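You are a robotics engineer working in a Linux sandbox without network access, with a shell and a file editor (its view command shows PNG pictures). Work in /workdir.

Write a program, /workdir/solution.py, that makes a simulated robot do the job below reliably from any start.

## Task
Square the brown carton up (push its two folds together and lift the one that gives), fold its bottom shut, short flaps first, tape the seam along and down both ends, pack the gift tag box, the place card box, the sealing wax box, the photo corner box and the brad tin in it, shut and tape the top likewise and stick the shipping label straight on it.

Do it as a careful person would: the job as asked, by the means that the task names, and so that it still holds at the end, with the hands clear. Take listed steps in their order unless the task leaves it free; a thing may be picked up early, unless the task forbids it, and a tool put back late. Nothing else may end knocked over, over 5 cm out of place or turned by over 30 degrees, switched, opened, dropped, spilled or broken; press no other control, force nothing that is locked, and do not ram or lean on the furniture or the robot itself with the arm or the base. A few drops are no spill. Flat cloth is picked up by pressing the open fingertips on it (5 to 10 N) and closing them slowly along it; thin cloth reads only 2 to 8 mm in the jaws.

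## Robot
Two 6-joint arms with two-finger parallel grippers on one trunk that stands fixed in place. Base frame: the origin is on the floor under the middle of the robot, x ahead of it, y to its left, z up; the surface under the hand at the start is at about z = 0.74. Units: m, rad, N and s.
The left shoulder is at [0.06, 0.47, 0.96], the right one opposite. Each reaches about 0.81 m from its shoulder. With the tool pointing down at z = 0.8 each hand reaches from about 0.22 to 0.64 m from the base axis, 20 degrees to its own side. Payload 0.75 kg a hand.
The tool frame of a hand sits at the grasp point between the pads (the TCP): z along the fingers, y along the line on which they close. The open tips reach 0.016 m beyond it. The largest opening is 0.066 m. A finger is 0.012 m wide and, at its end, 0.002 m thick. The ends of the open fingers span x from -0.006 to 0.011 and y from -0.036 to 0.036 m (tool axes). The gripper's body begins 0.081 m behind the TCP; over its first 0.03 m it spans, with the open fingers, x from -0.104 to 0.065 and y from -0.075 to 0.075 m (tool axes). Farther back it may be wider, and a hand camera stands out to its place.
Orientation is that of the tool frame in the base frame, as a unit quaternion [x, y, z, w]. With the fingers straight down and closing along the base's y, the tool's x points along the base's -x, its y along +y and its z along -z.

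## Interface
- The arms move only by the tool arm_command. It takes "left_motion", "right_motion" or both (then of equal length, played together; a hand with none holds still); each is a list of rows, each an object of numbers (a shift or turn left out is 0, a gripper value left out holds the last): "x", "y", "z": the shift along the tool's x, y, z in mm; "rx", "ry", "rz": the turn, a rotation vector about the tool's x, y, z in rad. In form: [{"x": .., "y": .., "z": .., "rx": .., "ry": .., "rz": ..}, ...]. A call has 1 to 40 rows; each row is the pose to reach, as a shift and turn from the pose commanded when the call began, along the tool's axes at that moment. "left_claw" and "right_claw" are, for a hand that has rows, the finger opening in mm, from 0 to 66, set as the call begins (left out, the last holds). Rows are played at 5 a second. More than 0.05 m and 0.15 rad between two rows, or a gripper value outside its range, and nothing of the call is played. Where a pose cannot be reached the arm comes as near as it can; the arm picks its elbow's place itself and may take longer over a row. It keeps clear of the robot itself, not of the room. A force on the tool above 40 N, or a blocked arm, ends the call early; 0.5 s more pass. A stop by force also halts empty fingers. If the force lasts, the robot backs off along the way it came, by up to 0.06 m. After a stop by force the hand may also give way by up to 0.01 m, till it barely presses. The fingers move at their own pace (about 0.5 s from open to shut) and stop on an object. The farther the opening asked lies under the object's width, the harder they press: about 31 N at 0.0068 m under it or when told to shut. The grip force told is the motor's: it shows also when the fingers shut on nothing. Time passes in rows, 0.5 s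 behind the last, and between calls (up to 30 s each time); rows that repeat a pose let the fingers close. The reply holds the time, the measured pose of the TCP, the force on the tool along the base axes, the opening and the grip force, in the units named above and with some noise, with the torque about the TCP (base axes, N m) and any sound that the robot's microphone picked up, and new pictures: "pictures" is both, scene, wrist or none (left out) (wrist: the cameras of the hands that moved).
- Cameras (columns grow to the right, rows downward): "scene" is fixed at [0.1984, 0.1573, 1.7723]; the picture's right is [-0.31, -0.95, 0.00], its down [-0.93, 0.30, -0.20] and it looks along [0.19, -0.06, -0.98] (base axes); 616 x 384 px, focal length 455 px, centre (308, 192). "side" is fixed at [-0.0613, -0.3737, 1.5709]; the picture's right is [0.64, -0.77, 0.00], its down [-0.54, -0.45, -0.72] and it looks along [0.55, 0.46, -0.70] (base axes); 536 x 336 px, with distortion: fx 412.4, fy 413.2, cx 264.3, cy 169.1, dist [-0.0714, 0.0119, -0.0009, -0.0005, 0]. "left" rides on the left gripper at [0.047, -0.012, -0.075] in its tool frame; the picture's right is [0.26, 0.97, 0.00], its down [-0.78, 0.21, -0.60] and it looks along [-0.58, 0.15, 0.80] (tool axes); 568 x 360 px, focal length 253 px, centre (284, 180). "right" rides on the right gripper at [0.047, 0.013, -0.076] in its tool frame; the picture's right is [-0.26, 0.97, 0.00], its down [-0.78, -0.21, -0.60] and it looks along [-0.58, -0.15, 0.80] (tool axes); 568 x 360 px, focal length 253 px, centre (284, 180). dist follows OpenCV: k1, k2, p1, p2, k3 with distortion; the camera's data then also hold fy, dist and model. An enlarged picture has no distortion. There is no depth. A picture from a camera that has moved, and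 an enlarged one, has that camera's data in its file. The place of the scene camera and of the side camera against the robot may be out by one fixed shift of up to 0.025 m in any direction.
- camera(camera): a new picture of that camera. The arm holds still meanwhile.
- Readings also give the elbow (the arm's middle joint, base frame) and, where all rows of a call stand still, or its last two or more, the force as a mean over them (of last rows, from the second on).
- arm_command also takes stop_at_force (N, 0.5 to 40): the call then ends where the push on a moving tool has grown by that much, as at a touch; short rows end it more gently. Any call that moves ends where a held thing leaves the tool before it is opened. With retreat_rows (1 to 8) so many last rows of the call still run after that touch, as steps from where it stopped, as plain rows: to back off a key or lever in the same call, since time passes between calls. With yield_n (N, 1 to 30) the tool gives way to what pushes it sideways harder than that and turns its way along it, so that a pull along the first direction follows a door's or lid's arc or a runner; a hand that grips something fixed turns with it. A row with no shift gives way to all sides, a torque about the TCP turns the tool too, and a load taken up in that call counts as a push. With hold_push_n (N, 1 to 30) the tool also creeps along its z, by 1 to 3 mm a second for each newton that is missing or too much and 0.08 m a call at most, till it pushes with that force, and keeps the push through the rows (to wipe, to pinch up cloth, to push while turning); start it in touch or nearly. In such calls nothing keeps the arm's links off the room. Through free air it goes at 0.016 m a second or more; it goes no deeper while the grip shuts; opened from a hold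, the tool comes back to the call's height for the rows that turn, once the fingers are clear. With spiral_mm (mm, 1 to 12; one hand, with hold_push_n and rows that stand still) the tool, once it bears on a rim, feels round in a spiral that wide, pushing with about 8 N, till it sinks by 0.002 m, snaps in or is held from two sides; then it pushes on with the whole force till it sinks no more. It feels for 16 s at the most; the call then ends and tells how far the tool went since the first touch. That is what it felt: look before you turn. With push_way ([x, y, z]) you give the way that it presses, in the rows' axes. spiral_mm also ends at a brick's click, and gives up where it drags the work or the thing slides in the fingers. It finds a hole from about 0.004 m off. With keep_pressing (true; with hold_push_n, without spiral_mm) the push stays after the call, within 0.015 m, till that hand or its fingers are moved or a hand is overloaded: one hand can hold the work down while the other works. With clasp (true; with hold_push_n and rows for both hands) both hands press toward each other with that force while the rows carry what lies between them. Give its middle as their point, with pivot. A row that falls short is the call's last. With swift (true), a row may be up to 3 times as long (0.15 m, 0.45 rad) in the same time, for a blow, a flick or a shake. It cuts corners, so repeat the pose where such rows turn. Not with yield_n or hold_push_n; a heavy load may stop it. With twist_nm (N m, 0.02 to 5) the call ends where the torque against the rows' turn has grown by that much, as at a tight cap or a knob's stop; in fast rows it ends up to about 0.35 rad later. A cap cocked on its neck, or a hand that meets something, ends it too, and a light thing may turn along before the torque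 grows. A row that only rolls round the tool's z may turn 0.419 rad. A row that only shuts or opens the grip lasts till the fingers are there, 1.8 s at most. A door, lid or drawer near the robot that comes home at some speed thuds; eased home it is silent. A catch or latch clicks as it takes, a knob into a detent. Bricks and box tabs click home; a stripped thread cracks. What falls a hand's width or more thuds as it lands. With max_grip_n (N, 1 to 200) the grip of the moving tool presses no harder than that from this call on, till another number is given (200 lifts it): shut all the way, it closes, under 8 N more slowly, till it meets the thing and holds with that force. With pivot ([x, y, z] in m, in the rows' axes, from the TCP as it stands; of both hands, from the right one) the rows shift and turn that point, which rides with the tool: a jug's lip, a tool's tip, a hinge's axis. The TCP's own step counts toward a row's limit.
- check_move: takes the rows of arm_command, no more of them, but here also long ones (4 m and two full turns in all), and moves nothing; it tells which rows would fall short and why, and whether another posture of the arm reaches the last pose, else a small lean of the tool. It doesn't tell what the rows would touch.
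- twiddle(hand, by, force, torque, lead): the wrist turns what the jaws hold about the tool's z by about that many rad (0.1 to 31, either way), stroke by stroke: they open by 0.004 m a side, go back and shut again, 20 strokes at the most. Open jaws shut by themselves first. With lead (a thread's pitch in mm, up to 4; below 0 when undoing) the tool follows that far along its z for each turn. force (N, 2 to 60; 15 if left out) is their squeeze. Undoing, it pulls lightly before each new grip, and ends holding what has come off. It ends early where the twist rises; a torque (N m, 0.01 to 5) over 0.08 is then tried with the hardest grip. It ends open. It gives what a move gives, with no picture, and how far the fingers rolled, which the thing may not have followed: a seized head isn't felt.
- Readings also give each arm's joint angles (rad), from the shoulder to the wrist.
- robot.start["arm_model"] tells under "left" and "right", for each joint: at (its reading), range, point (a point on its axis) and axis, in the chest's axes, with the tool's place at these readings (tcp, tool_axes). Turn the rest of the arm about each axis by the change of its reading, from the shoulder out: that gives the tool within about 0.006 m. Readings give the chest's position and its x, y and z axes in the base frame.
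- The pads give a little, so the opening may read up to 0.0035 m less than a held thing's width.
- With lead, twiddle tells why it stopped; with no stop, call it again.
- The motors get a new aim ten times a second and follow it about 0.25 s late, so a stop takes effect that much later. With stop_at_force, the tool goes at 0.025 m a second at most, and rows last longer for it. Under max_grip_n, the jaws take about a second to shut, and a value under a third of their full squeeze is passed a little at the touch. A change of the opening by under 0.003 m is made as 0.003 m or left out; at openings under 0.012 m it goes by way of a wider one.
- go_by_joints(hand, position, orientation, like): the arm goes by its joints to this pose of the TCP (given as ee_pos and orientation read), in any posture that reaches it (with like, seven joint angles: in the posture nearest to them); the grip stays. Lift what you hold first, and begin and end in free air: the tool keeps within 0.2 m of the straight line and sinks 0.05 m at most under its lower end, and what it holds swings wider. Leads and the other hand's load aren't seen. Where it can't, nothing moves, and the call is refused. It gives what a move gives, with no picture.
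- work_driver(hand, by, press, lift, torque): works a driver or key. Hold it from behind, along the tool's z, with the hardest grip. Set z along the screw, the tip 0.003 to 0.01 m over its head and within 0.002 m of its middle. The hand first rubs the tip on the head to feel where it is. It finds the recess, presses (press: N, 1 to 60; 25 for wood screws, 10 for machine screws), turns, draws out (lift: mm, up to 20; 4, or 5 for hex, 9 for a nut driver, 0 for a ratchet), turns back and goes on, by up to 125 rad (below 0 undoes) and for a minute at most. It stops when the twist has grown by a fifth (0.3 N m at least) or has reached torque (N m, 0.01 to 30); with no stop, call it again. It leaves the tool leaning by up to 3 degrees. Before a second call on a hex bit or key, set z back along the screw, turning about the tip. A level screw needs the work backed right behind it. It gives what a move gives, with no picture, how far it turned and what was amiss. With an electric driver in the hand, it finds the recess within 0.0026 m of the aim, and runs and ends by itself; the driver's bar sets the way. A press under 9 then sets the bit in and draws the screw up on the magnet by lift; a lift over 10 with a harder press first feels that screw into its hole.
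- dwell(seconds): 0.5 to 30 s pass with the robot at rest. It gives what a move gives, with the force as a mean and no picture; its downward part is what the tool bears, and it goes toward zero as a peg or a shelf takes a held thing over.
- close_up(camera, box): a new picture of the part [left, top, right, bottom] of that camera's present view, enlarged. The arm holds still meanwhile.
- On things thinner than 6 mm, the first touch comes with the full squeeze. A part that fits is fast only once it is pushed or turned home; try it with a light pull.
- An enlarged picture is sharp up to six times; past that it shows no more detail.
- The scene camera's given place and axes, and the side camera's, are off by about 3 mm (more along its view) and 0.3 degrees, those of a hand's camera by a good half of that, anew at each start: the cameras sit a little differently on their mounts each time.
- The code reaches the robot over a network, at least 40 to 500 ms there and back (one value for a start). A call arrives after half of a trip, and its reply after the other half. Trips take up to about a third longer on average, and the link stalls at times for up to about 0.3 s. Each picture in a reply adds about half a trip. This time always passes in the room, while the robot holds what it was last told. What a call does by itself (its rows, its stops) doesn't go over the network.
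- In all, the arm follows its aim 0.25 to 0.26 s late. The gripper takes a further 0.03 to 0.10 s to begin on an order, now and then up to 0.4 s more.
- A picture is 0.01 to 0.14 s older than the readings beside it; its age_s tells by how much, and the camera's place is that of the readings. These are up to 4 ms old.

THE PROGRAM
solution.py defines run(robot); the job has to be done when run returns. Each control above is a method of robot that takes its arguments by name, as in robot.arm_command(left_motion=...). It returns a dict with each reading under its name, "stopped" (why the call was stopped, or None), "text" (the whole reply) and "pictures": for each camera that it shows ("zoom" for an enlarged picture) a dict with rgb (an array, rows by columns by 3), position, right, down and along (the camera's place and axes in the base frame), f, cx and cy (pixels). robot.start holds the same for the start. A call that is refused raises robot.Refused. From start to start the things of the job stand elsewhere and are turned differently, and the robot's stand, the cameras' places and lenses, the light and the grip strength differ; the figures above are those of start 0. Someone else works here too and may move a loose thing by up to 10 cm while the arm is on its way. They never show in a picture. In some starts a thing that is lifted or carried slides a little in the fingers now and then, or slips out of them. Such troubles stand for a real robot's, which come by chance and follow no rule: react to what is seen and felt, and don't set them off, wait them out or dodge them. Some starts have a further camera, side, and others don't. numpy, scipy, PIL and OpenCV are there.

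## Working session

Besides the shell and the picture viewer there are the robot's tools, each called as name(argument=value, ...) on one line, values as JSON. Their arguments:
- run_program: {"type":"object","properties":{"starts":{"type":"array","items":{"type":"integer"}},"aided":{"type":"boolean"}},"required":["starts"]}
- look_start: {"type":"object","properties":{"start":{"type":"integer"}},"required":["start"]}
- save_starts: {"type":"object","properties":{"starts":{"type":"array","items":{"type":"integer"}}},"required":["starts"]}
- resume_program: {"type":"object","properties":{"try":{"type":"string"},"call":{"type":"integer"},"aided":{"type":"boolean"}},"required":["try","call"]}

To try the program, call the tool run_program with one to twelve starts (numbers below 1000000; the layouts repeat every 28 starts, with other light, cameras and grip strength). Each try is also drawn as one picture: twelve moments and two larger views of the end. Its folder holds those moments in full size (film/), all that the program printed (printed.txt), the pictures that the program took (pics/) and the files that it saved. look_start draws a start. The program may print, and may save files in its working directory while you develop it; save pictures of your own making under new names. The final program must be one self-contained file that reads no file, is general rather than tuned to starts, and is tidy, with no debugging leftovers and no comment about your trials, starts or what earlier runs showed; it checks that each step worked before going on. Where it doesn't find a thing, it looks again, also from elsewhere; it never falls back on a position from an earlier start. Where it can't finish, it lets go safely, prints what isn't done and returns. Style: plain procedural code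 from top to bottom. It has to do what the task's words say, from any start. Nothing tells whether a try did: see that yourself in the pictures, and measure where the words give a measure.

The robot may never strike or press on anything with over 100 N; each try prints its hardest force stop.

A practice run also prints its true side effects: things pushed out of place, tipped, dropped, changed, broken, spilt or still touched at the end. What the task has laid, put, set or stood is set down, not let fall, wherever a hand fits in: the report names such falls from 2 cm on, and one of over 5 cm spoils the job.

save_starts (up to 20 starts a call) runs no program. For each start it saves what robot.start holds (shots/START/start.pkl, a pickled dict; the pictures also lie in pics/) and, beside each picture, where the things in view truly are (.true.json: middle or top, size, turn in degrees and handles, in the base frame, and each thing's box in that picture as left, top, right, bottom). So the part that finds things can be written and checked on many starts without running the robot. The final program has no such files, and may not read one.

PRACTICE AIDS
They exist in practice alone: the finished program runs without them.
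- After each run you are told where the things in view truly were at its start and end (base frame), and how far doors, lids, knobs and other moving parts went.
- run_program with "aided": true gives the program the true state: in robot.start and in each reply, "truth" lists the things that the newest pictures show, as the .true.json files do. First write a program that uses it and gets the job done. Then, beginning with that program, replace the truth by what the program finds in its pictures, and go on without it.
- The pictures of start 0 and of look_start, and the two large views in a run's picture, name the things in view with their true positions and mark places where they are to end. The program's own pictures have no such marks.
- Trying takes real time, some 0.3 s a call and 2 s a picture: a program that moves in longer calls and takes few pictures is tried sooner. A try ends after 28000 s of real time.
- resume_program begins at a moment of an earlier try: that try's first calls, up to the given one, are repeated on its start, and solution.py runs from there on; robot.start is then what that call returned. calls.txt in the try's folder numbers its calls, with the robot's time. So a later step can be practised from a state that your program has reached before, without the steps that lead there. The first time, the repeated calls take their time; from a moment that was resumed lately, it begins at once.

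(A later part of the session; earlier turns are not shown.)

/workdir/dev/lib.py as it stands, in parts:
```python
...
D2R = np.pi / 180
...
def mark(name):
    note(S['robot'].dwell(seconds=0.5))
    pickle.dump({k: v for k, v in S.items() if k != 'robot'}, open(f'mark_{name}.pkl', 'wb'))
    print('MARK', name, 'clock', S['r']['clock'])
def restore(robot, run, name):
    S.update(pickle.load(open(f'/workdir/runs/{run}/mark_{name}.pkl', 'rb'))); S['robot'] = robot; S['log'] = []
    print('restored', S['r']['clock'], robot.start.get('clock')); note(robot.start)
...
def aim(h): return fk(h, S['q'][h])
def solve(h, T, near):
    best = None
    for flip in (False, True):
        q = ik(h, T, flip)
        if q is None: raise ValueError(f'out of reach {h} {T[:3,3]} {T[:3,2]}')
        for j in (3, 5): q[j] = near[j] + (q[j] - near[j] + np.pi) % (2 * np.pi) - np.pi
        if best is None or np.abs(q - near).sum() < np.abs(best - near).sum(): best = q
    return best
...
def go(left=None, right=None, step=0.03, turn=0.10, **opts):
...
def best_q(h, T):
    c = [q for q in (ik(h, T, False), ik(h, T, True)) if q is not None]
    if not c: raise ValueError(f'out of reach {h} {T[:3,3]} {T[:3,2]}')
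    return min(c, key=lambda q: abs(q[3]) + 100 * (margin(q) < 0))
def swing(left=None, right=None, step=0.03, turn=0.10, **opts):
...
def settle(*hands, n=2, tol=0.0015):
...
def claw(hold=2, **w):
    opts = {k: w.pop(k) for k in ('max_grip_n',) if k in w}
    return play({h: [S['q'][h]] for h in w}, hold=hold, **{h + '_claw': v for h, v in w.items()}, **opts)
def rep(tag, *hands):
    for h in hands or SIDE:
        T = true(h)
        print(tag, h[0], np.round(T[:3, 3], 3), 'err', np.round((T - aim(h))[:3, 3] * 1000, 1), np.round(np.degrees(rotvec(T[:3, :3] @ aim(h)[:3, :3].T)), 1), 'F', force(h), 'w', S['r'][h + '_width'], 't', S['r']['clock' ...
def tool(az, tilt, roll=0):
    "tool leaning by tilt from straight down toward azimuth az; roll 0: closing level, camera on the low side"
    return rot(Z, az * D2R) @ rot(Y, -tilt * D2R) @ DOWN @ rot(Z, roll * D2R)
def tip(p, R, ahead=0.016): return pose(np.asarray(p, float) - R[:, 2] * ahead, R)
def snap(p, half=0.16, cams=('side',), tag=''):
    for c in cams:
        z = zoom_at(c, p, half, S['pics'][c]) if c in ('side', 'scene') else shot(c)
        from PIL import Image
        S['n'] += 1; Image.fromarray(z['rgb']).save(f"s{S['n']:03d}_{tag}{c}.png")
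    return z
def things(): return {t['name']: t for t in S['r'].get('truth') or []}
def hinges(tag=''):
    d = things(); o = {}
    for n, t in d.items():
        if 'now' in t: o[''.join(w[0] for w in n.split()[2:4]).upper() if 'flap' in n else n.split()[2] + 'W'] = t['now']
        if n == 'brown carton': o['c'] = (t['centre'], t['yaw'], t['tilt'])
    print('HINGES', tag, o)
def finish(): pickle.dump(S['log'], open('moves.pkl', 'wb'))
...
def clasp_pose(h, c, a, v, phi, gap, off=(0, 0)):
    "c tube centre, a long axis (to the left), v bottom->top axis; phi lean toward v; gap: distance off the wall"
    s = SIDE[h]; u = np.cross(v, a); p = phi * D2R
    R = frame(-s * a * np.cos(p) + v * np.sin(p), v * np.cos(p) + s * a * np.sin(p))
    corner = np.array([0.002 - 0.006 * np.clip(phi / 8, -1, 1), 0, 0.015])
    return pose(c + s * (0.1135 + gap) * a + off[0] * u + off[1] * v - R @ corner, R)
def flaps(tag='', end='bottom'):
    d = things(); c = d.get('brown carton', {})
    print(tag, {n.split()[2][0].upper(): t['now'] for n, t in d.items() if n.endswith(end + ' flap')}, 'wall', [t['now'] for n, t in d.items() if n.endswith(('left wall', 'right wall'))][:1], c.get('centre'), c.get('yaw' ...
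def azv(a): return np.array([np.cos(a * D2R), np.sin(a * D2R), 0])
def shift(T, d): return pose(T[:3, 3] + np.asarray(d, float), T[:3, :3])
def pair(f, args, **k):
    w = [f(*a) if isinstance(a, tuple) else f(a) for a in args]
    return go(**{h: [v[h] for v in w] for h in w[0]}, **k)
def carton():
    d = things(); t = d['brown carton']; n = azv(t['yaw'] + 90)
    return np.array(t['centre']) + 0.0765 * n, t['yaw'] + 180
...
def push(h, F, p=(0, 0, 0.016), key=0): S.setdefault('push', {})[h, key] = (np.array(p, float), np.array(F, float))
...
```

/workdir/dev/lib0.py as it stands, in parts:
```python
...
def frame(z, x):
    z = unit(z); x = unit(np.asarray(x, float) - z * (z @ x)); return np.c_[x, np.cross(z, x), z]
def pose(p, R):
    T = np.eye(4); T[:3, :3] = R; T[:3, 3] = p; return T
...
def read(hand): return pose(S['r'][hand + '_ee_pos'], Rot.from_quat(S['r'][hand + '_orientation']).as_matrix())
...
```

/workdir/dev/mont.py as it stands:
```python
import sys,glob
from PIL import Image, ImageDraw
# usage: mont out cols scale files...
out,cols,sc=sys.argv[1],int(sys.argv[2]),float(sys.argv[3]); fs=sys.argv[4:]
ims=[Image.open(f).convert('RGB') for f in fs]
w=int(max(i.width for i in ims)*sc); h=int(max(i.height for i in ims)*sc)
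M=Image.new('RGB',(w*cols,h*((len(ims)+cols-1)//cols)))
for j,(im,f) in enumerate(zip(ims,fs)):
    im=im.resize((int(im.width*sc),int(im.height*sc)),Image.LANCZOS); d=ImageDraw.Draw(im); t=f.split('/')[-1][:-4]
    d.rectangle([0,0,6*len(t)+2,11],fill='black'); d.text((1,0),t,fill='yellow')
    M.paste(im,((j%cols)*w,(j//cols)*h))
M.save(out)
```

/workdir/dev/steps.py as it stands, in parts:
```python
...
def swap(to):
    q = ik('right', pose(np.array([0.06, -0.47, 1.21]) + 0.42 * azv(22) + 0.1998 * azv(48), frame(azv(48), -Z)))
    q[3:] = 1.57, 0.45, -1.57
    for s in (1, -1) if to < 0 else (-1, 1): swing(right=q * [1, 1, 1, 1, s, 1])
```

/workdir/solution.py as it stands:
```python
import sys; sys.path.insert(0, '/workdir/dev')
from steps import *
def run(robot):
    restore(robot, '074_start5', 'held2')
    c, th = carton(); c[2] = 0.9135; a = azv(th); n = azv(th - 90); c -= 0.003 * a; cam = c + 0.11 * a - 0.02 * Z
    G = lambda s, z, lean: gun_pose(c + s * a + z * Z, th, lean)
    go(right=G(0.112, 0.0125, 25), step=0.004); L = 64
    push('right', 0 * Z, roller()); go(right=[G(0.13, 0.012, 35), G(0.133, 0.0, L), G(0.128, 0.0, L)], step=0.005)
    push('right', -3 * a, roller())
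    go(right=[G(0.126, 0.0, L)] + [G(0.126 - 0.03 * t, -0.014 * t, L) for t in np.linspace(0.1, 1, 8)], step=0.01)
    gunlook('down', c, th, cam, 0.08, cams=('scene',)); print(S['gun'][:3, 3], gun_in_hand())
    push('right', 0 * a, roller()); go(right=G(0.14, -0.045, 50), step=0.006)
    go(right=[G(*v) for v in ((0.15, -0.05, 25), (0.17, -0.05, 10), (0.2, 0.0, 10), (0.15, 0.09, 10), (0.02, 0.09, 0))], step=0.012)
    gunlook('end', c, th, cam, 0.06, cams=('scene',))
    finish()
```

resume_program(try="074_start5", call=147, aided=true)

```text
start 5: the program ran to its end; ended at 305 s after 7 calls; force stops 0; side effects: order carton back bottom is still touched; order tape gun is still touched; picture: runs/078_start5/film.png
truly, at the start (base frame, m): brown carton middle [0.43, 0.09, 0.742], turned -90.0 degrees; gift tag box middle [0.52, 0.39, 0.759], turned -93.0 degrees; brown carton inside top [0.388, 0.09, 0.818], turned -90.0 degrees; place card box middle [0.52, 0.3, 0.76], turned -87.0 degrees; sealing wax box middle [0.385, 0.39, 0.757], turned -87.0 degrees; photo corner box middle [0.41, 0.3, 0.758], turned -93.0 degrees; brad tin middle [0.33, 0.3, 0.756], turned -90.0 degrees; shipping label middle [0.414, -0.425, 0.815], turned -90.0 degrees; brown carton back bottom flap middle [0.344, -0.06, 0.751], turned to 0.0 degrees (shut 90.0, open 0.0); brown carton back wall middle [0.43, -0.06, 0.751], turned to 178.0 degrees (shut 90.0, open 0.0); order tray middle [0.435, 0.345, 0.745], turned -90.0 degrees; brown carton front bottom flap middle [0.344, 0.09, 0.742], turned to 0.0 degrees (shut 90.0, open 0.0); brown carton back top flap middle [0.517, -0.06, 0.751], turned to 0.0 degrees (shut 90.0, open 0.0); brown carton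 left bottom flap middle [0.348, 0.125, 0.748], turned to 0.0 degrees (shut 90.0, open 0.0); brown carton left wall middle [0.43, 0.125, 0.748], turned to 2.0 degrees (shut 90.0, open 0.0); blue tape gun middle [0.446, -0.265, 0.769], turned 0.0 degrees
truly, at the end (base frame, m): brown carton middle [0.345, -0.083, 0.864], turned -41.0 degrees; gift tag box middle [0.52, 0.39, 0.759], turned -93.0 degrees; brown carton inside top [0.395, -0.026, 0.906], turned -41.0 degrees; place card box middle [0.52, 0.3, 0.76], turned -87.0 degrees; sealing wax box middle [0.385, 0.39, 0.757], turned -87.0 degrees; photo corner box middle [0.41, 0.3, 0.758], turned -93.0 degrees; brad tin middle [0.33, 0.3, 0.756], turned -90.0 degrees; shipping label middle [0.414, -0.425, 0.815], turned -90.0 degrees; brown carton back bottom flap middle [0.426, -0.001, 0.912], turned to 90.4 degrees (shut 90.0, open 0.0); blue tape gun middle [0.428, -0.05, 1.148], turned -8.0 degrees; brown carton back wall middle [0.451, 0.028, 0.864], turned to 92.5 degrees (shut 90.0, open 0.0); brown carton right bottom flap middle [0.454, -0.075, 0.905], turned to 94.0 degrees (shut 90.0, open 0.0); brown carton front bottom flap middle [0.37, -0.055, 0.912], turned to 90.4 degrees (shut 90.0, open 0.0); brown carton left bottom flap middle [0.341, 0.02, 0.905], turned to 95.5 degrees (shut 90.0, open 0.0); brown carton right wall middle [0.482, -0.101, 0.864], turned to 87.5 degrees (shut 90.0, open 0.0); brown carton back top flap middle [0.45, 0.027, 0.778], turned to 1.0 degrees (shut 90.0, open 0.0)
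truly, parts that move: brown carton back bottom flap turns from 90 (shut) to 0 (open) degrees: 0 at the start, 0 to 90.4 on the way, 90.4 at the end; brown carton back wall turns from 90 (shut) to 0 (open) degrees: 178 at the start, 92.5 to 178 on the way, 92.5 at the end; brown carton front bottom flap turns from 90 (shut) to 0 (open) degrees: 0 at the start, 0 to 90.4 on the way, 90.4 at the end; brown carton back top flap turns from 90 (shut) to 0 (open) degrees: 0 at the start, 0 to 1 on the way, 1 at the end; brown carton left bottom flap turns from 90 (shut) to 0 (open) degrees: 0 at the start, 0 to 95.5 on the way, 95.5 at the end; brown carton left wall turns from 90 (shut) to 0 (open) degrees: 2 at the start, 2 to 2 on the way, 2 at the end; brown carton right bottom flap turns from 90 (shut) to 0 (open) degrees: 94 at the start, 94 to 94 on the way, 94 at the end; brown carton right wall turns from 90 (shut) to 0 (open) degrees: 87.4 at the start, 87.4 to 87.5 on the way, 87.5 at the end
restored 281.9 281.9
TEXT 284.6 ['heard: rip']
TEXT 294.4 ['heard: rip, rip']
down grip (3.5, 11.6) roller [125.  -4. -47.] lean 51 skew [-2. -0.] w 24.6 24.9 [ 0.3952 -0.0253] 139.0
[0.1799 0.0281 0.0144] (array([171.,  67.,   8.]), 3.5, 11.6)
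TEXT 304.6 ['heard: snap']
end grip (9.0, 1.6) roller [-12.  18.  87.] lean 9 skew [1. 5.] w 22.1 23.8 [ 0.3952 -0.0253] 139.0
```

```bash
cd /workdir; python3 dev/mont.py tmp/m.png 2 1 runs/078_start5/s*.png
```

```text
(no output)
```

View /workdir/tmp/m.png

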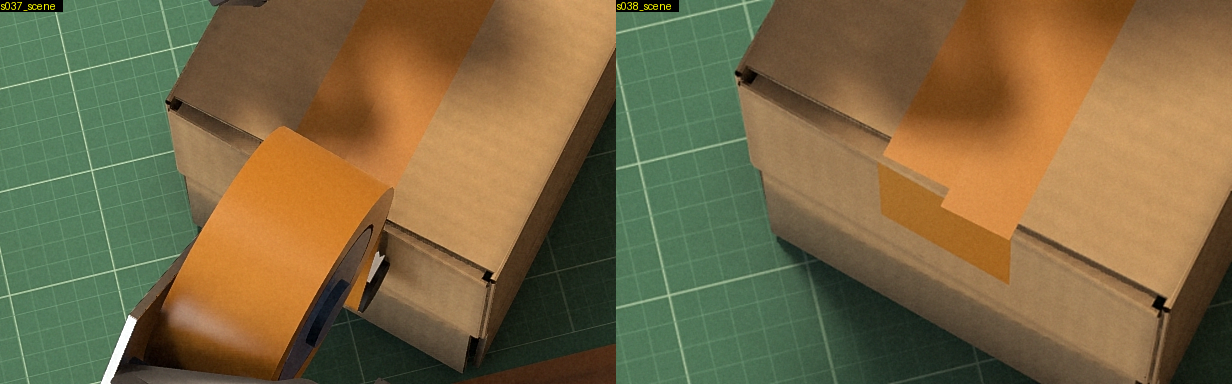

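```bash
cd /workdir
cat runs/032_start5/solution.py; cat runs/036_start5/solution.py; cat runs/021_start5/solution.py; cat runs/023_start5/solution.py
```

```text
import sys; sys.path.insert(0, '/workdir/dev')
from lib import *
def run(robot):
    restore(robot, '023_start5', 'clasp')
    c0 = np.array([0.453, 0.063, 0.8185]); cam = [0.43, 0.05, 0.88]
    def both(c, t, gap=-0.008, phi=10):
        return {h: clasp_pose(h, c - 0.007 * X * (gap < 0), Y, rot(Y, t * D2R) @ X, phi, gap, (0.035, 0)) for h in SIDE}
    def look(t):
        snap(cam, 0.2); d = things()['brown carton']; print(t, d['centre'], d['tilt'], d['yaw'], *[np.round((true(h) - aim(h))[:3, 3] * 1000) for h in SIDE]); return d
    c1 = np.array([0.43, 0.02, 0.90]); c2 = np.array([0.42, 0.02, 0.74 + 0.124])
    go(**both(c0, 0, 0.012, 35), step=0.005); go(**both(c0, 0, 0.012)); go(**both(c0, 0), step=0.005)
    w = [both(c0 + 0.04 * Z, 0)] + [both(c0 + 0.04 * Z + (c1 - c0 - 0.04 * Z) * min(1, t / 30), t) for t in range(5, 91, 5)]
    go(**{h: [v[h] for v in w] for h in SIDE}, step=0.015); look('turned')
    go(**both(c2, 90), step=0.008); look('down'); hinges()
    go(**both(c2, 90, 0.03), step=0.008); go(**both(c2 + 0.1 * Z, 90, 0.1)); snap(cam, 0.25); hinges()
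    mark('stand')
    finish()
import sys; sys.path.insert(0, '/workdir/dev')
from lib import *
def run(robot):
    restore(robot, '032_start5', 'stand')
    c = np.array([0.424, 0.022, 0.911]); cam = [0.43, 0.02, 0.92]
    def ends(y, z, w=0.066, th=90, c=c):
        a = azv(th); n = azv(th - 90)
        return {h: tip(c + s * a * (y + w / 2) + 0.02 * n + Z * z, tool(th - 90, 10, 0)) for h, s in SIDE.items()}
    swing(**ends(0.16, 0.10), left_claw=66, right_claw=66)
    go(**ends(0.135, 0.045)); snap(cam, 0.17); flaps('start')
    pair(ends, [(0.11 - 0.042 * np.sin(b * D2R) + 0.008 * np.cos(b * D2R), 0.042 * np.cos(b * D2R) + 0.004) for b in range(0, 131, 10)], step=0.008); snap(cam, 0.17); flaps('130')
    go(**ends(0.108 - 0.033, -0.025)); settle('left', 'right')
    claw(left=14, right=14); snap(cam, 0.17); flaps('14'); rep('')
    claw(left=8, right=8); snap(cam, 0.17); flaps('8'); rep('')
    claw(right=66); go(right=shift(aim('right'), Z * 0.12)); swing(right=pose([0.33, -0.3, 1.05], DOWN)); snap(cam, 0.17); flaps('rel')
    go(left=[ends(0.108 - 0.033, -0.024, th=t)['left'] for t in range(90, 136, 5)], step=0.01, turn=0.05); snap(cam, 0.2); flaps('yawed')
    claw(left=66); go(left=shift(aim('left'), Z * 0.12)); snap(cam, 0.2); flaps('rel')
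    mark('yawed')
    c, th = carton(); c[2] = 0.913; n = azv(th - 90); print(c, th)
    def both(b, r=0.058, t=0.004, tilt=48):
        b *= D2R
        return {h: tip(c + s * n * (0.075 - r * np.sin(b) + t * np.cos(b)) + Z * (r * np.cos(b) + t * np.sin(b)), tool(th - 60 + 90 * (1 + s), tilt, 0)) for h, s in SIDE.items()}
    swing(**{h: shift(T, Z * 0.07) for h, T in both(0, t=0.035).items()}, left_claw=0, right_claw=0)
    go(**both(0, t=0.035)); snap(cam, 0.2); flaps('start')
    pair(both, range(0, 46, 5), step=0.008); snap(cam, 0.2); flaps('45')
    pair(both, range(45, 91, 5), step=0.008); snap(cam, 0.2); flaps('90'); rep('')
    pair(both, range(90, 99, 4), step=0.008); snap(cam, 0.2); flaps('98'); rep('')
    pair(both, range(90, 19, -10), step=0.01); snap(cam, 0.2); flaps('rel')
    go(**{h: shift(aim(h), Z * 0.05 + SIDE[h] * Y * 0.04) for h in SIDE})
    swing(left=pose([0.35, 0.3, 1.05], DOWN), right=pose([0.33, -0.3, 1.0], DOWN))
    snap([0.45, -0.25, 0.77], 0.15)
    print(things().get('blue tape gun'))
    mark('long')
    finish()
import sys; sys.path.insert(0, '/workdir/dev')
from lib import *
def run(robot):
    restore(robot, '017_start5', '60')
    c = [0.43, 0.05, 0.82]
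    RL = tool(-90, 32, -90); RR = tool(90, 32, 90)
    x = 0.415
    def yB(a): return np.interp(a, [60, 85], [0.0, -0.05])
    def C(a, dz=0.006): return np.array([x, yB(a) - 0.15 * np.cos(a * D2R), 0.7435 + 0.15 * np.sin(a * D2R) - dz])
    def look(tag):
        snap(c, 0.2); d = things(); print(tag, d['brown carton']['centre'], d['brown carton']['yaw'], [t['now'] for n, t in d.items() if n.endswith('left wall') or n.endswith('right wall')][:1], np.round((true('right') - aim('right'))[:3, 3] * 1000), S['r']['clock']); return d
    aa = range(65, 96, 5)
    go(left=[tip([x - 0.01, yB(a) + 0.218, 0.742], RL) for a in aa], right=[tip(C(a), RR) for a in aa], step=0.01); look('95')
    go(left=[tip([x, 0.195, 0.76], RL), tip([x, 0.25, 0.85], RL), tip([x, 0.4, 0.9], RL)], step=0.02); d = look('left away')
    mark('95')
    a0 = 100
    for top in (120, 135, 150, 165):
        go(right=[tip(C(a, np.interp(a, [100, 130], [0.006, 0])), tool(90, np.interp(a, [100, 150], [32, 45]), 90)) for a in range(a0, top + 1, 5)], step=0.01); d = look(f'at {top}')
        a0 = top + 5
        if top < 150: continue
        go(right=[tip(C(a, 0), tool(90, np.interp(a, [100, 150], [32, 45]), 90)) for a in range(top, 95, -5)] + [tip(C(95, -0.03), RR)], step=0.01); d = look(f'rel {top}')
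        break
    mark('sq')
    finish()
import sys; sys.path.insert(0, '/workdir/dev')
from lib import *
def run(robot):
    restore(robot, '021_start5', 'sq')
    c0 = np.array([0.445, 0.063, 0.8185]); cam = [0.43, 0.05, 0.86]
    def both(c, t, gap, up=0):
        return {h: clasp_pose(h, c + up * Z, Y, rot(Y, t * D2R) @ X, 35, gap, (0.035, 0)) for h in SIDE}
    go(right=pose([0.35, -0.2, 1.0], aim('right')[:3, :3]), left=pose([0.35, 0.35, 1.0], aim('left')[:3, :3]))
    swing(**both(c0, 0, 0.04, 0.12), left_claw=46, right_claw=46)
    go(**both(c0, 0, 0.015))
    go(**both(c0, 0, -0.007), step=0.005); mark('clasp')
    c1 = np.array([0.43, 0.02, 0.91]); c2 = np.array([0.43, 0.02, 0.74 + 0.124])
    w = [both(c0 + 0.04 * Z, 0, -0.007)] + [both(c0 + 0.04 * Z + (c1 - c0 - 0.04 * Z) * min(1, t / 30), t, -0.007) for t in range(15, 91, 15)]
    for v in w[:5]:
        go(**v, step=0.01); rep('t'); snap(cam, 0.2); print(things()['brown carton']['centre'], things()['brown carton']['tilt'])
    finish()
```

```bash
cd /workdir; cat >> dev/steps.py <<'EOF'
def putgun(g, th):
    R = frame(-Z, -azv(g['yaw'])); W = pose(np.array(g['handles'][0]) - R @ [0.235, 0.033, 0], R)
    K = inv(S['gun']); p = (W @ K)[:3, 3]
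    def raised(gam, yaw=0, up=0):
        Rg = rot(Z, yaw * D2R) @ R @ rot(Y, gam * D2R)
        T = pose([0, 0, 0], Rg) @ K
        low = (Rg @ [-0.0125, 0, 0.029])[2]
        return pose(np.r_[p[:2], 0.739 + T[2, 3] - low + up], T[:3, :3])
    way = [raised(60, -15, 0.07)] + [raised(60 + 30 * min(1, 1.5 * t), -15 + (th - 255 - g['yaw']) * t, 0.09) for t in np.linspace(0, 1, 12)]
    swap(1); swing(right=way[-1]); go(right=way[::-1]); go(right=raised(60, 0, 0.003), step=0.015)
    push('right', [0, 0, 3.0], [0, 0, 0], 'load')
    go(right=[raised(a) for a in range(60, -1, -5)], step=0.015)
    push('right', [0, 0, 0], [0, 0, 0], 'load'); claw(right=50); go(right=shift(aim('right'), 0.09 * Z))
def twotip(c, th, c1, th1, z):
    def H(c, th, gap, up=0): return {h: tip(np.r_[c[:2], z + up] + s * (0.1135 + gap) * azv(th), tool(-90 * s + 0.4 * (th - 90), 45, 0)) for h, s in SIDE.items()}
    swing(**H(c, th, 0.03, 0.1), left_claw=0, right_claw=0); go(**H(c, th, 0.02)); go(**H(c, th, -0.006), step=0.006)
    pair(H, [(c + (c1 - c) * t, th + (th1 - th) * t, -0.006) for t in np.linspace(0, 1, 12)], step=0.01); go(**H(c1, th1, 0.025), step=0.01); go(**H(c1, th1, 0.04, 0.1))
def flip(P, th, P1, th1, top):
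    def H(P, th, t, gap=-0.008): return {h: clasp_pose(h, P, azv(th), rot(azv(th), t * D2R) @ azv(th - 90), 10, gap) for h in SIDE}
    swing(**H(P + 0.12 * Z, th, 0, 0.04), left_claw=46, right_claw=46); go(**H(P, th, 0, 0.02)); settle('left', 'right'); go(**H(P, th, 0), step=0.005)
    A, B = np.r_[P[:2], top], np.r_[P1[:2], top]
    pair(H, [(A, th, 0)] + [(A + (B - A) * t / 90, th + (th1 - th) * t / 90, t) for t in range(5, 91, 5)], step=0.015); snap(B, 0.22)
    go(**H(P1, th1, 90), step=0.008); go(**H(P1, th1, 90, 0.025), step=0.008); go(**H(P1 + 0.13 * Z, th1, 90, 0.05)); snap(B, 0.22)
EOF
cat > solution.py <<'EOF'
import sys; sys.path.insert(0, '/workdir/dev')
from steps import *
def run(robot):
    restore(robot, '076_start5', 'taped')
    c, th = carton(); c[2] = 0.9135
    push('left', 0 * Z); go(left=shift(aim('left'), [0, 0.05, 0.08])); swing(left=pose([0.35, 0.3, 1.05], DOWN))
    putgun({'yaw': 0, 'handles': [[0.352, -0.282, 0.769]]}, th); snap([0.45, -0.15, 0.8], 0.25); print(things().get('blue tape gun'))
    mark('back')
    twotip(c, th, np.array([0.39, 0.03, 0.9135]), 95, 0.88); snap(c, 0.22); c, th = carton(); print(c, th)
    mark('turned')
    flip(np.r_[c[:2], 0.864] - 0.03 * azv(th - 90), th, np.array([0.45, 0.04, 0.8165 + 0.03]), 90, 0.915); hinges()
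    mark('f2')
    finish()
EOF
```

```text
(no output)
```

resume_program(try="076_start5", call=161, aided=true)

```text
start 5: the program crashed; ended at 335 s after 5 calls; force stops 0; side effects: order tape gun is still touched; picture: runs/079_start5/film.png
truly, at the start (base frame, m): brown carton middle [0.43, 0.09, 0.742], turned -90.0 degrees; gift tag box middle [0.52, 0.39, 0.759], turned -93.0 degrees; brown carton inside top [0.388, 0.09, 0.818], turned -90.0 degrees; place card box middle [0.52, 0.3, 0.76], turned -87.0 degrees; sealing wax box middle [0.385, 0.39, 0.757], turned -87.0 degrees; photo corner box middle [0.41, 0.3, 0.758], turned -93.0 degrees; brad tin middle [0.33, 0.3, 0.756], turned -90.0 degrees; shipping label middle [0.414, -0.425, 0.815], turned -90.0 degrees; brown carton back bottom flap middle [0.344, -0.06, 0.751], turned to 0.0 degrees (shut 90.0, open 0.0); brown carton back wall middle [0.43, -0.06, 0.751], turned to 178.0 degrees (shut 90.0, open 0.0); order tray middle [0.435, 0.345, 0.745], turned -90.0 degrees; brown carton front bottom flap middle [0.344, 0.09, 0.742], turned to 0.0 degrees (shut 90.0, open 0.0); brown carton back top flap middle [0.517, -0.06, 0.751], turned to 0.0 degrees (shut 90.0, open 0.0); brown carton left bottom flap middle [0.348, 0.125, 0.748], turned to 0.0 degrees (shut 90.0, open 0.0); brown carton left wall middle [0.43, 0.125, 0.748], turned to 2.0 degrees (shut 90.0, open 0.0); blue tape gun middle [0.446, -0.265, 0.769], turned 0.0 degrees
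truly, at the end (base frame, m): brown carton middle [0.343, -0.075, 0.864], turned -41.0 degrees; gift tag box middle [0.52, 0.39, 0.759], turned -93.0 degrees; brown carton inside top [0.393, -0.017, 0.906], turned -41.0 degrees; place card box middle [0.52, 0.3, 0.76], turned -87.0 degrees; sealing wax box middle [0.385, 0.39, 0.757], turned -87.0 degrees; photo corner box middle [0.41, 0.3, 0.758], turned -93.0 degrees; brad tin middle [0.33, 0.3, 0.756], turned -90.0 degrees; shipping label middle [0.414, -0.425, 0.815], turned -90.0 degrees; blue tape gun middle [0.424, -0.299, 0.98], turned 59.0 degrees; brown carton right bottom flap middle [0.452, -0.066, 0.906], turned to 94.0 degrees (shut 90.0, open 0.0); brown carton right wall middle [0.48, -0.092, 0.864], turned to 87.5 degrees (shut 90.0, open 0.0); brown carton front bottom flap middle [0.367, -0.046, 0.912], turned to 90.3 degrees (shut 90.0, open 0.0); label feeder middle [0.44, -0.425, 0.777], turned -90.0 degrees; brown carton left bottom flap middle [0.338, 0.028, 0.905], turned to 95.5 degrees (shut 90.0, open 0.0); brown carton back bottom flap middle [0.423, 0.008, 0.912], turned to 90.4 degrees (shut 90.0, open 0.0); brown carton left wall middle [0.31, 0.054, 0.864], turned to 87.5 degrees (shut 90.0, open 0.0)
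truly, parts that move: brown carton back bottom flap turns from 90 (shut) to 0 (open) degrees: 0 at the start, 0 to 90.4 on the way, 90.4 at the end; brown carton back wall turns from 90 (shut) to 0 (open) degrees: 178 at the start, 92.5 to 178 on the way, 92.5 at the end; brown carton front bottom flap turns from 90 (shut) to 0 (open) degrees: 0 at the start, 0 to 90.4 on the way, 90.3 at the end; brown carton back top flap turns from 90 (shut) to 0 (open) degrees: 0 at the start, 0 to 0.9 on the way, 0.9 at the end; brown carton left bottom flap turns from 90 (shut) to 0 (open) degrees: 0 at the start, 0 to 95.5 on the way, 95.5 at the end; brown carton left wall turns from 90 (shut) to 0 (open) degrees: 2 at the start, 2 to 87.5 on the way, 87.5 at the end; brown carton right bottom flap turns from 90 (shut) to 0 (open) degrees: 94 at the start, 94 to 94 on the way, 94 at the end; brown carton right wall turns from 90 (shut) to 0 (open) degrees: 87.4 at the start, 87.4 to 87.5 on the way, 87.5 at the end
restored 315.4 315.4
Traceback (most recent call last):
  File "solution.py", line 7, in run
    putgun({'yaw': 0, 'handles': [[0.352, -0.282, 0.769]]}, th); snap([0.45, -0.15, 0.8], 0.25); print(things().get('blue tape gun'))
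    ~~~~~~^^^^^^^^^^^^^^^^^^^^^^^^^^^^^^^^^^^^^^^^^^^^^^^^^^^^^
  File "/workdir/dev/steps.py", line 50, in putgun
    swap(1); swing(right=way[-1]); go(right=way[::-1]); go(right=raised(60, 0, 0.003), step=0.015)
                                   ~~^^^^^^^^^^^^^^^^^
  File "/workdir/dev/lib.py", line 77, in go
    return play({h: v[1:] for h, v in qs.items()}, **opts)
  File "/workdir/dev/lib.py", line 214, in play
    r = _play(qs, hold, **opts)
  File "/workdir/dev/lib.py", line 255, in _play
    if m < -0.02: raise ValueError(f'LIMIT {h} {m} {min(v, key=margin)}')
                  ^^^^^^^^^^^^^^^^^^^^^^^^^^^^^^^^^^^^^^^^^^^^^^^^^^^^^^^
ValueError: LIMIT right -0.4190765704401549 [ 0.2746  0.637   1.0698 -2.5858 -2.2336  0.7021]
```

```bash
cd /workdir; python3 dev/mont.py tmp/m.png 4 0.8 runs/079_start5/s*.png; grep dwell runs/079_start5/calls.txt | tail -3
```

```text
139 268.1 s dwell
147 281.9 s dwell
161 315.4 s dwellTraceback (most recent call last):
  File "/workdir/dev/mont.py", line 5, in <module>
    ims=[Image.open(f).convert('RGB') for f in fs]
         ~~~~~~~~~~^^^
    fp = builtins.open(filename, "rb")
FileNotFoundError: [Errno 2] No such file or directory: 'runs/079_start5/s*.png'
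```

View /workdir/tmp/m.png

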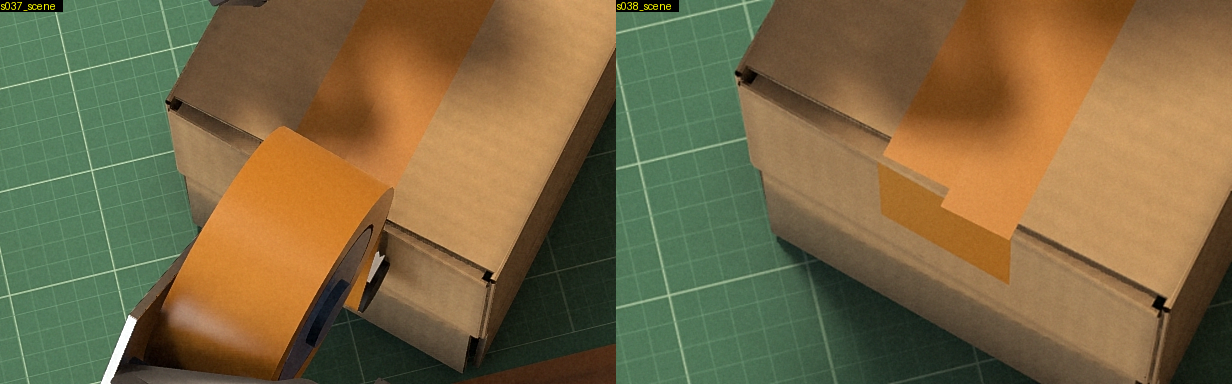

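```bash
cd /workdir; python3 - <<'EOF'
s=open('dev/steps.py').read()
s=s.replace("swap(1); swing(right=way[-1]); go(right=way[::-1])","""q = best_q('right', raised(0))
    for T in [raised(a) for a in range(0, 61, 5)] + way: q = solve('right', T, q)
    print('end q', q)
    swap(1); swing(right=q); go(right=way[::-1])""")
open('dev/steps.py','w').write(s)
s=open('solution.py').read()
s=s.replace("go(left=shift(aim('left'), [0, 0.05, 0.08]));","go(left=[shift(aim('left'), [0, 0, 0.02]), shift(aim('left'), [0, 0.05, 0.08])], step=0.015);")
open('solution.py','w').write(s)
EOF
```

```text
(no output)
```

resume_program(try="076_start5", call=161, aided=true)

```text
start 5: the program ran to its end; ended at 399 s after 36 calls; force stops 0; side effects: none; picture: runs/080_start5/film.png
truly, at the start (base frame, m): brown carton middle [0.43, 0.09, 0.742], turned -90.0 degrees; gift tag box middle [0.52, 0.39, 0.759], turned -93.0 degrees; brown carton inside top [0.388, 0.09, 0.818], turned -90.0 degrees; place card box middle [0.52, 0.3, 0.76], turned -87.0 degrees; sealing wax box middle [0.385, 0.39, 0.757], turned -87.0 degrees; photo corner box middle [0.41, 0.3, 0.758], turned -93.0 degrees; brad tin middle [0.33, 0.3, 0.756], turned -90.0 degrees; shipping label middle [0.414, -0.425, 0.815], turned -90.0 degrees; brown carton back bottom flap middle [0.344, -0.06, 0.751], turned to 0.0 degrees (shut 90.0, open 0.0); brown carton back wall middle [0.43, -0.06, 0.751], turned to 178.0 degrees (shut 90.0, open 0.0); order tray middle [0.435, 0.345, 0.745], turned -90.0 degrees; brown carton front bottom flap middle [0.344, 0.09, 0.742], turned to 0.0 degrees (shut 90.0, open 0.0); brown carton back top flap middle [0.517, -0.06, 0.751], turned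 to 0.0 degrees (shut 90.0, open 0.0); brown carton left bottom flap middle [0.348, 0.125, 0.748], turned to 0.0 degrees (shut 90.0, open 0.0); brown carton left wall middle [0.43, 0.125, 0.748], turned to 2.0 degrees (shut 90.0, open 0.0); blue tape gun middle [0.446, -0.265, 0.769], turned 0.0 degrees
truly, at the end (base frame, m): brown carton middle [0.461, 0.043, 0.895], turned -89.0 degrees; gift tag box middle [0.52, 0.39, 0.759], turned -93.0 degrees; brown carton inside top [0.503, 0.043, 0.819], turned -89.0 degrees; place card box middle [0.52, 0.3, 0.76], turned -87.0 degrees; sealing wax box middle [0.385, 0.39, 0.757], turned -87.0 degrees; photo corner box middle [0.41, 0.3, 0.758], turned -93.0 degrees; brad tin middle [0.33, 0.3, 0.756], turned -90.0 degrees; shipping label middle [0.414, -0.425, 0.815], turned -90.0 degrees; brown carton right wall middle [0.462, -0.072, 0.818], turned to 87.5 degrees (shut 90.0, open 0.0); brown carton left wall middle [0.46, 0.152, 0.818], turned to 87.5 degrees (shut 90.0, open 0.0); brown carton right top flap middle [0.38, -0.073, 0.819], turned to -0.0 degrees (shut 90.0, open 0.0); brown carton left top flap middle [0.378, 0.151, 0.818], turned to -0.0 degrees (shut 90.0, open 0.0); brown carton right bottom flap middle [0.504, -0.034, 0.817], turned to 92.6 degrees (shut 90.0, open 0.0); brown carton left bottom flap middle [0.502, 0.114, 0.82], turned to 94.0 degrees (shut 90.0, open 0.0); brown carton front top flap middle [0.375, 0.042, 0.896], turned to -1.2 degrees (shut 90.0, open 0.0); brown carton front bottom flap middle [0.509, 0.043, 0.857], turned to 90.3 degrees (shut 90.0, open 0.0)
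truly, parts that move: brown carton back bottom flap turns from 90 (shut) to 0 (open) degrees: 0 at the start, 0 to 90.4 on the way, 90.3 at the end; brown carton back wall turns from 90 (shut) to 0 (open) degrees: 178 at the start, 92.5 to 178 on the way, 92.5 at the end; brown carton front bottom flap turns from 90 (shut) to 0 (open) degrees: 0 at the start, 0 to 90.3 on the way, 90.3 at the end; brown carton back top flap turns from 90 (shut) to 0 (open) degrees: 0 at the start, 0 to 0.9 on the way, 0.9 at the end; brown carton left bottom flap turns from 90 (shut) to 0 (open) degrees: 0 at the start, 0 to 95.5 on the way, 94 at the end; brown carton left wall turns from 90 (shut) to 0 (open) degrees: 2 at the start, 2 to 87.5 on the way, 87.5 at the end; brown carton right bottom flap turns from 90 (shut) to 0 (open) degrees: 94 at the start, 92.6 to 94 on the way, 92.6 at the end; brown carton right wall turns from 90 (shut) to 0 (open) degrees: 87.5 at the start, 87.5 to 87.5 on the way, 87.5 at the end
restored 315.4 315.4
end q [ 0.1551 -0.1315  2.5471  2.2385  0.9566 -2.5853]
TEXT 337.8 ['right hand out of reach, approached as far as the arm can: row 23 (row 23: joint 5 at its end (1 is at the shoulder); short by 0.002 m and 0.087 rad)']
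STOPPED 
TEXT 340.0 ['right hand out of reach, approached as far as the arm can: row 2 (row 2: joint 5 at its end (1 is at the shoulder); short by 0.015 m and 0.087 rad)']
STOPPED 
TEXT 342.3 ['right hand out of reach, approached as far as the arm can: row 2 (row 2: joint 5 at its end (1 is at the shoulder); short by 0.015 m and 0.087 rad)']
STOPPED 
{'name': 'blue tape gun', 'centre': [0.45, -0.27, 0.769], 'size': [0.307, 0.125, 0.058], 'yaw': 0.0, 'tilt': 0, 'foot_top_z': [0.74, 0.798], 'handles': [[0.356, -0.287, 0.769]]}
MARK back clock 354.4
JOINT JUMP left 0.41155792215308207
[0.4308 0.0356 0.864 ] 98.0
MARK turned clock 372.9
HINGES  {'c': ([0.461, 0.043, 0.895], -89.0, 180), 'rightW': 87.5, 'leftW': 87.5, 'RT': -0.0, 'LT': -0.0, 'RB': 92.6, 'LB': 94.0, 'FT': -1.2, 'FB': 90.3}
MARK f2 clock 398.5
```

```bash
cd /workdir; rm tmp/m.png; python3 dev/mont.py tmp/m.png 4 0.8 runs/080_start5/s*.png; grep dwell runs/080_start5/calls.txt | tail -3
```

```text
178 354.4 s dwell
186 372.9 s dwell
197 398.5 s dwell
```

View /workdir/tmp/m.png

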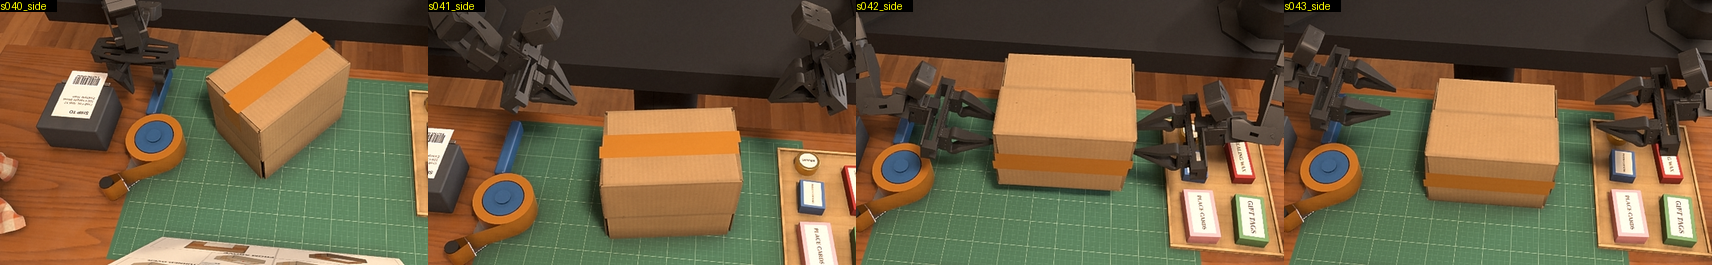

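```bash
cd /workdir
cat >> dev/steps.py <<'EOF'
def body_of(name): 
    t = things()[name]; return np.array(t['centre']), t['yaw'], t['size']
def packone(name, c, th, L, W, base, off, tilt, fall):
    p, yaw, size = body_of(name); az = (yaw + 90 + 90) % 180 - 90; h = size[2]; w = min(size[:2])
    a, n = azv(th), azv(th - 90); grip = h - 0.012
    A = tip(np.r_[p[:2], 0.745 + grip] + off * azv(az), tool(az, tilt, 0))
    swing(left=shift(A, 0.08 * Z), left_claw=min(66, w * 1000 + 16)); go(left=A, step=0.015); settle('left'); claw(left=0, hold=3)
    B = lambda l, z: tip(np.r_[c[:2], z] + l * a + (W + off) * n, tool(th - 90, tilt, 0))
    go(left=shift(A, (0.94 - 0.745) * Z)); go(left=B(0, 0.945 + grip)); z = base + fall + grip
    go(left=[B(0, z + 0.03), B(L, z + 0.025), B(L, z)], step=0.015); settle('left'); snap(np.r_[c[:2], 0.85], 0.15); rep(name, 'left')
    claw(left=min(66, w * 1000 + 8)); go(left=[B(L, z + 0.02), B(0, z + 0.035), B(0, 0.96)], step=0.02)
EOF
cat > solution.py <<'EOF'
import sys; sys.path.insert(0, '/workdir/dev')
from steps import *
def run(robot):
    restore(robot, '080_start5', 'f2')
    flip(np.array([0.461 - 0.033, 0.041, 0.851]), 91, np.array([0.46, 0.09, 0.824]), 90, 0.90); hinges()
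    swing(right=pose([0.3, -0.35, 1.05], DOWN), left=pose([0.3, 0.55, 1.05], DOWN)); snap([0.45, 0.2, 0.8], 0.25, cams=('scene',))
    for n, t in things().items():
        if 'flap' not in n and 'wall' not in n: print(n, t['centre'] if 'centre' in t else t.get('top'), t.get('yaw'), t.get('size'))
    mark('up')
    finish()
EOF
```

```text
(no output)
```

resume_program(try="080_start5", call=197, aided=true)

```text
start 5: the program ran to its end; ended at 434 s after 15 calls; force stops 0; side effects: none; picture: runs/081_start5/film.png
truly, at the start (base frame, m): brown carton middle [0.43, 0.09, 0.742], turned -90.0 degrees; gift tag box middle [0.52, 0.39, 0.759], turned -93.0 degrees; brown carton inside top [0.388, 0.09, 0.818], turned -90.0 degrees; place card box middle [0.52, 0.3, 0.76], turned -87.0 degrees; sealing wax box middle [0.385, 0.39, 0.757], turned -87.0 degrees; photo corner box middle [0.41, 0.3, 0.758], turned -93.0 degrees; brad tin middle [0.33, 0.3, 0.756], turned -90.0 degrees; shipping label middle [0.414, -0.425, 0.815], turned -90.0 degrees; brown carton back bottom flap middle [0.344, -0.06, 0.751], turned to 0.0 degrees (shut 90.0, open 0.0); brown carton back wall middle [0.43, -0.06, 0.751], turned to 178.0 degrees (shut 90.0, open 0.0); order tray middle [0.435, 0.345, 0.745], turned -90.0 degrees; brown carton front bottom flap middle [0.344, 0.09, 0.742], turned to 0.0 degrees (shut 90.0, open 0.0); brown carton back top flap middle [0.517, -0.06, 0.751], turned to 0.0 degrees (shut 90.0, open 0.0); brown carton left bottom flap middle [0.348, 0.125, 0.748], turned to 0.0 degrees (shut 90.0, open 0.0); brown carton left wall middle [0.43, 0.125, 0.748], turned to 2.0 degrees (shut 90.0, open 0.0); blue tape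 gun middle [0.446, -0.265, 0.769], turned 0.0 degrees
truly, at the end (base frame, m): brown carton middle [0.511, 0.091, 0.79], turned -91.0 degrees; gift tag box middle [0.52, 0.39, 0.759], turned -93.0 degrees; brown carton inside top [0.434, 0.092, 0.748], turned -91.0 degrees; place card box middle [0.52, 0.3, 0.76], turned -87.0 degrees; sealing wax box middle [0.385, 0.39, 0.757], turned -87.0 degrees; photo corner box middle [0.41, 0.3, 0.758], turned -93.0 degrees; brad tin middle [0.33, 0.3, 0.756], turned -90.0 degrees; shipping label middle [0.414, -0.425, 0.815], turned -90.0 degrees; label feeder middle [0.44, -0.425, 0.777], turned -90.0 degrees; blue tape gun middle [0.45, -0.27, 0.769], turned 0.0 degrees; order tray middle [0.435, 0.345, 0.745], turned -90.0 degrees; brown carton right top flap middle [0.433, -0.023, 0.872], turned to -0.0 degrees (shut 90.0, open 0.0); brown carton left top flap middle [0.436, 0.201, 0.872], turned to -0.0 degrees (shut 90.0, open 0.0); teal t-shirt middle [0.631, 0.573, 0.776], its own corners (two of the hem, then the upper outer ends) [[0.635, 0.494, 0.745], [0.627, 0.566, 0.745], [0.729, 0.622, 0.745], [0.554, 0.518, 0.745]], the middle of its top edge [0.654, 0.657, 0.749], 20% lying open; brown carton right wall middle [0.433, -0.023, 0.79], turned to 87.5 degrees (shut 90.0, open 0.0); washing tub middle [0.64, 0.57, 0.775], turned 0.0 degrees
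truly, parts that move: brown carton back bottom flap turns from 90 (shut) to 0 (open) degrees: 0 at the start, 0 to 90.4 on the way, 90.3 at the end; brown carton back wall turns from 90 (shut) to 0 (open) degrees: 178 at the start, 92.5 to 178 on the way, 92.5 at the end; brown carton front bottom flap turns from 90 (shut) to 0 (open) degrees: 0 at the start, 0 to 90.3 on the way, 90.3 at the end; brown carton back top flap turns from 90 (shut) to 0 (open) degrees: 0 at the start, 0 to 1.1 on the way, 1.1 at the end; brown carton left bottom flap turns from 90 (shut) to 0 (open) degrees: 0 at the start, 0 to 95.5 on the way, 92.1 at the end; brown carton left wall turns from 90 (shut) to 0 (open) degrees: 2 at the start, 2 to 87.5 on the way, 87.5 at the end; brown carton right bottom flap turns from 90 (shut) to 0 (open) degrees: 94 at the start, 90.8 to 94 on the way, 90.8 at the end; brown carton right wall turns from 90 (shut) to 0 (open) degrees: 87.5 at the start, 87.5 to 87.5 on the way, 87.5 at the end
restored 398.5 398.5
HINGES  {'c': ([0.511, 0.091, 0.79], -91.0, 90), 'RT': -0.0, 'LT': -0.0, 'rightW': 87.5, 'leftW': 87.5, 'FT': -1.2, 'BT': 1.1, 'RB': 90.8}
brown carton [0.511, 0.091, 0.79] -91.0 [0.22, 0.096, 0.004]
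gift tag box [0.52, 0.39, 0.759] -93.0 [0.052, 0.09, 0.028]
brown carton inside [0.434, 0.092, 0.748] -91.0 [0.208, 0.138]
place card box [0.52, 0.3, 0.76] -87.0 [0.055, 0.095, 0.03]
sealing wax box [0.385, 0.39, 0.757] -87.0 [0.04, 0.1, 0.024]
photo corner box [0.41, 0.3, 0.758] -93.0 [0.045, 0.06, 0.026]
brad tin [0.33, 0.3, 0.756] -90.0 [0.046, 0.046, 0.022]
shipping label [0.414, -0.425, 0.815] -90.0 [0.076, 0.114, 0.0]
label feeder [0.44, -0.425, 0.777] -90.0 [0.12, 0.118, 0.075]
blue tape gun [0.45, -0.27, 0.769] 0.0 [0.307, 0.125, 0.058]
order tray [0.435, 0.345, 0.745] -90.0 [0.2, 0.29, 0.011]
teal t-shirt [0.631, 0.573, 0.776] None None
washing tub [0.64, 0.57, 0.775] 0.0 [0.285, 0.215, 0.07]
MARK up clock 433.6
```

```bash
cd /workdir; rm tmp/m.png; python3 dev/mont.py tmp/m.png 3 1 runs/081_start5/s*.png; grep dwell runs/081_start5/calls.txt | tail -1
```

```text
212 433.6 s dwell
```

View /workdir/tmp/m.png

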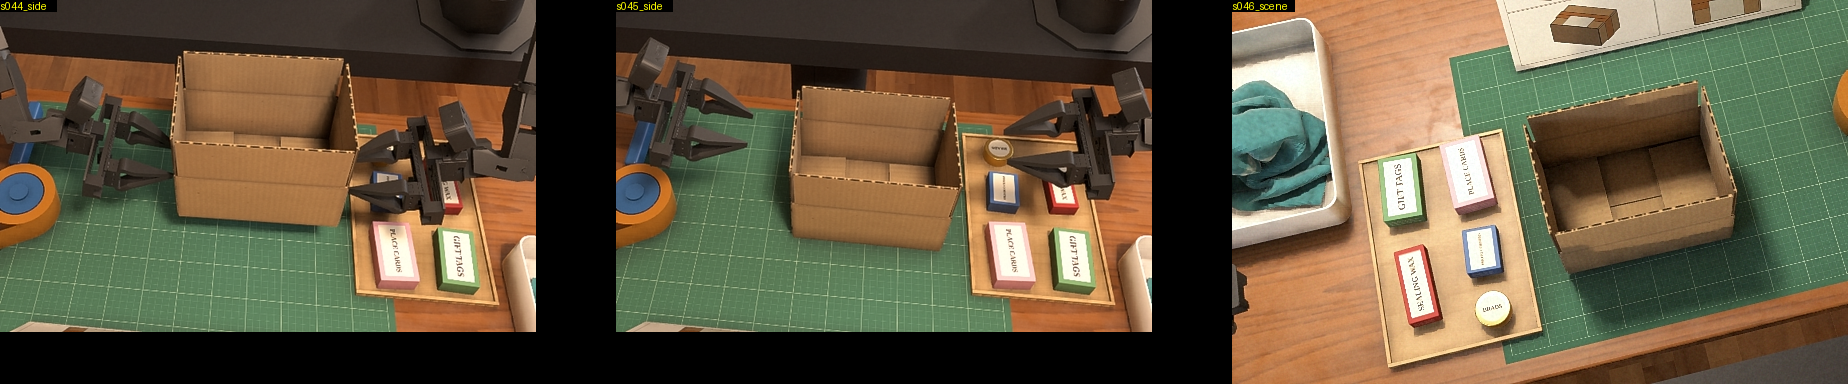

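```bash
cd /workdir; cat > solution.py <<'EOF'
import sys; sys.path.insert(0, '/workdir/dev')
from steps import *
def run(robot):
    restore(robot, '081_start5', 'up')
    c, th = np.array([0.4345, 0.089, 0.835]), 89; T0 = things()
    import steps
    steps.body_of = lambda n: (np.array(T0[n]['centre']), T0[n]['yaw'], T0[n]['size'])
    def tell(): 
        d = things(); print({n.split()[0]: (np.round((np.array(t['centre']) - [c[0], c[1], 0]) * 1000).tolist(), t['yaw'], t['tilt']) for n, t in d.items() if n.endswith(('box', 'tin')) and t['centre'][1] < 0.22}, d['brown carton']['centre'], d['brown carton']['yaw'])
    for name, L, W, base, off, tilt, fall in (('place card box', -0.031, 0.010, 0.748, 0.027, 18, 0.012), ('gift tag box', 0.030, 0.012, 0.748, 0.025, 18, 0.012), ('sealing wax box', 0, 0.003, 0.776, 0.028, 10, 0.006),
                                              ('photo corner box', 0, -0.022, 0.80, 0.02, 0, 0.005), ('brad tin', 0, 0.035, 0.80, 0.0, 0, 0.005)):
        packone(name, c, th, L, W, base, off, tilt, fall); swing(left=pose([0.33, 0.45, 1.0], DOWN)); snap(c, 0.13, cams=('scene',)); tell()
    mark('packed')
    def ends(y, z, w=0.066):
        a = azv(th); n = azv(th - 90)
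        return {h: tip(c + s * a * (y + w / 2) + 0.02 * n + Z * z, tool(th - 90, 10, 0)) for h, s in SIDE.items()}
    swing(**ends(0.16, 0.11), left_claw=66, right_claw=66)
    go(**ends(0.135, 0.045))
    pair(ends, [(0.11 - 0.042 * np.sin(b * D2R) + 0.008 * np.cos(b * D2R), 0.042 * np.cos(b * D2R) + 0.004) for b in range(0, 131, 10)], step=0.008)
    go(**ends(0.108 - 0.033, -0.025)); settle('left', 'right')
    claw(left=14, right=14); claw(left=8, right=8); snap(c, 0.17); flaps('8', 'top')
    claw(left=66, right=66); go(**ends(0.108 - 0.033, 0.11)); swing(right=pose([0.3, -0.35, 1.05], DOWN), left=pose([0.33, 0.45, 1.0], DOWN)); snap(c, 0.13, cams=('scene',)); flaps('rel', 'top'); tell()
    mark('creased')
    finish()
EOF
```

```text
(no output)
```

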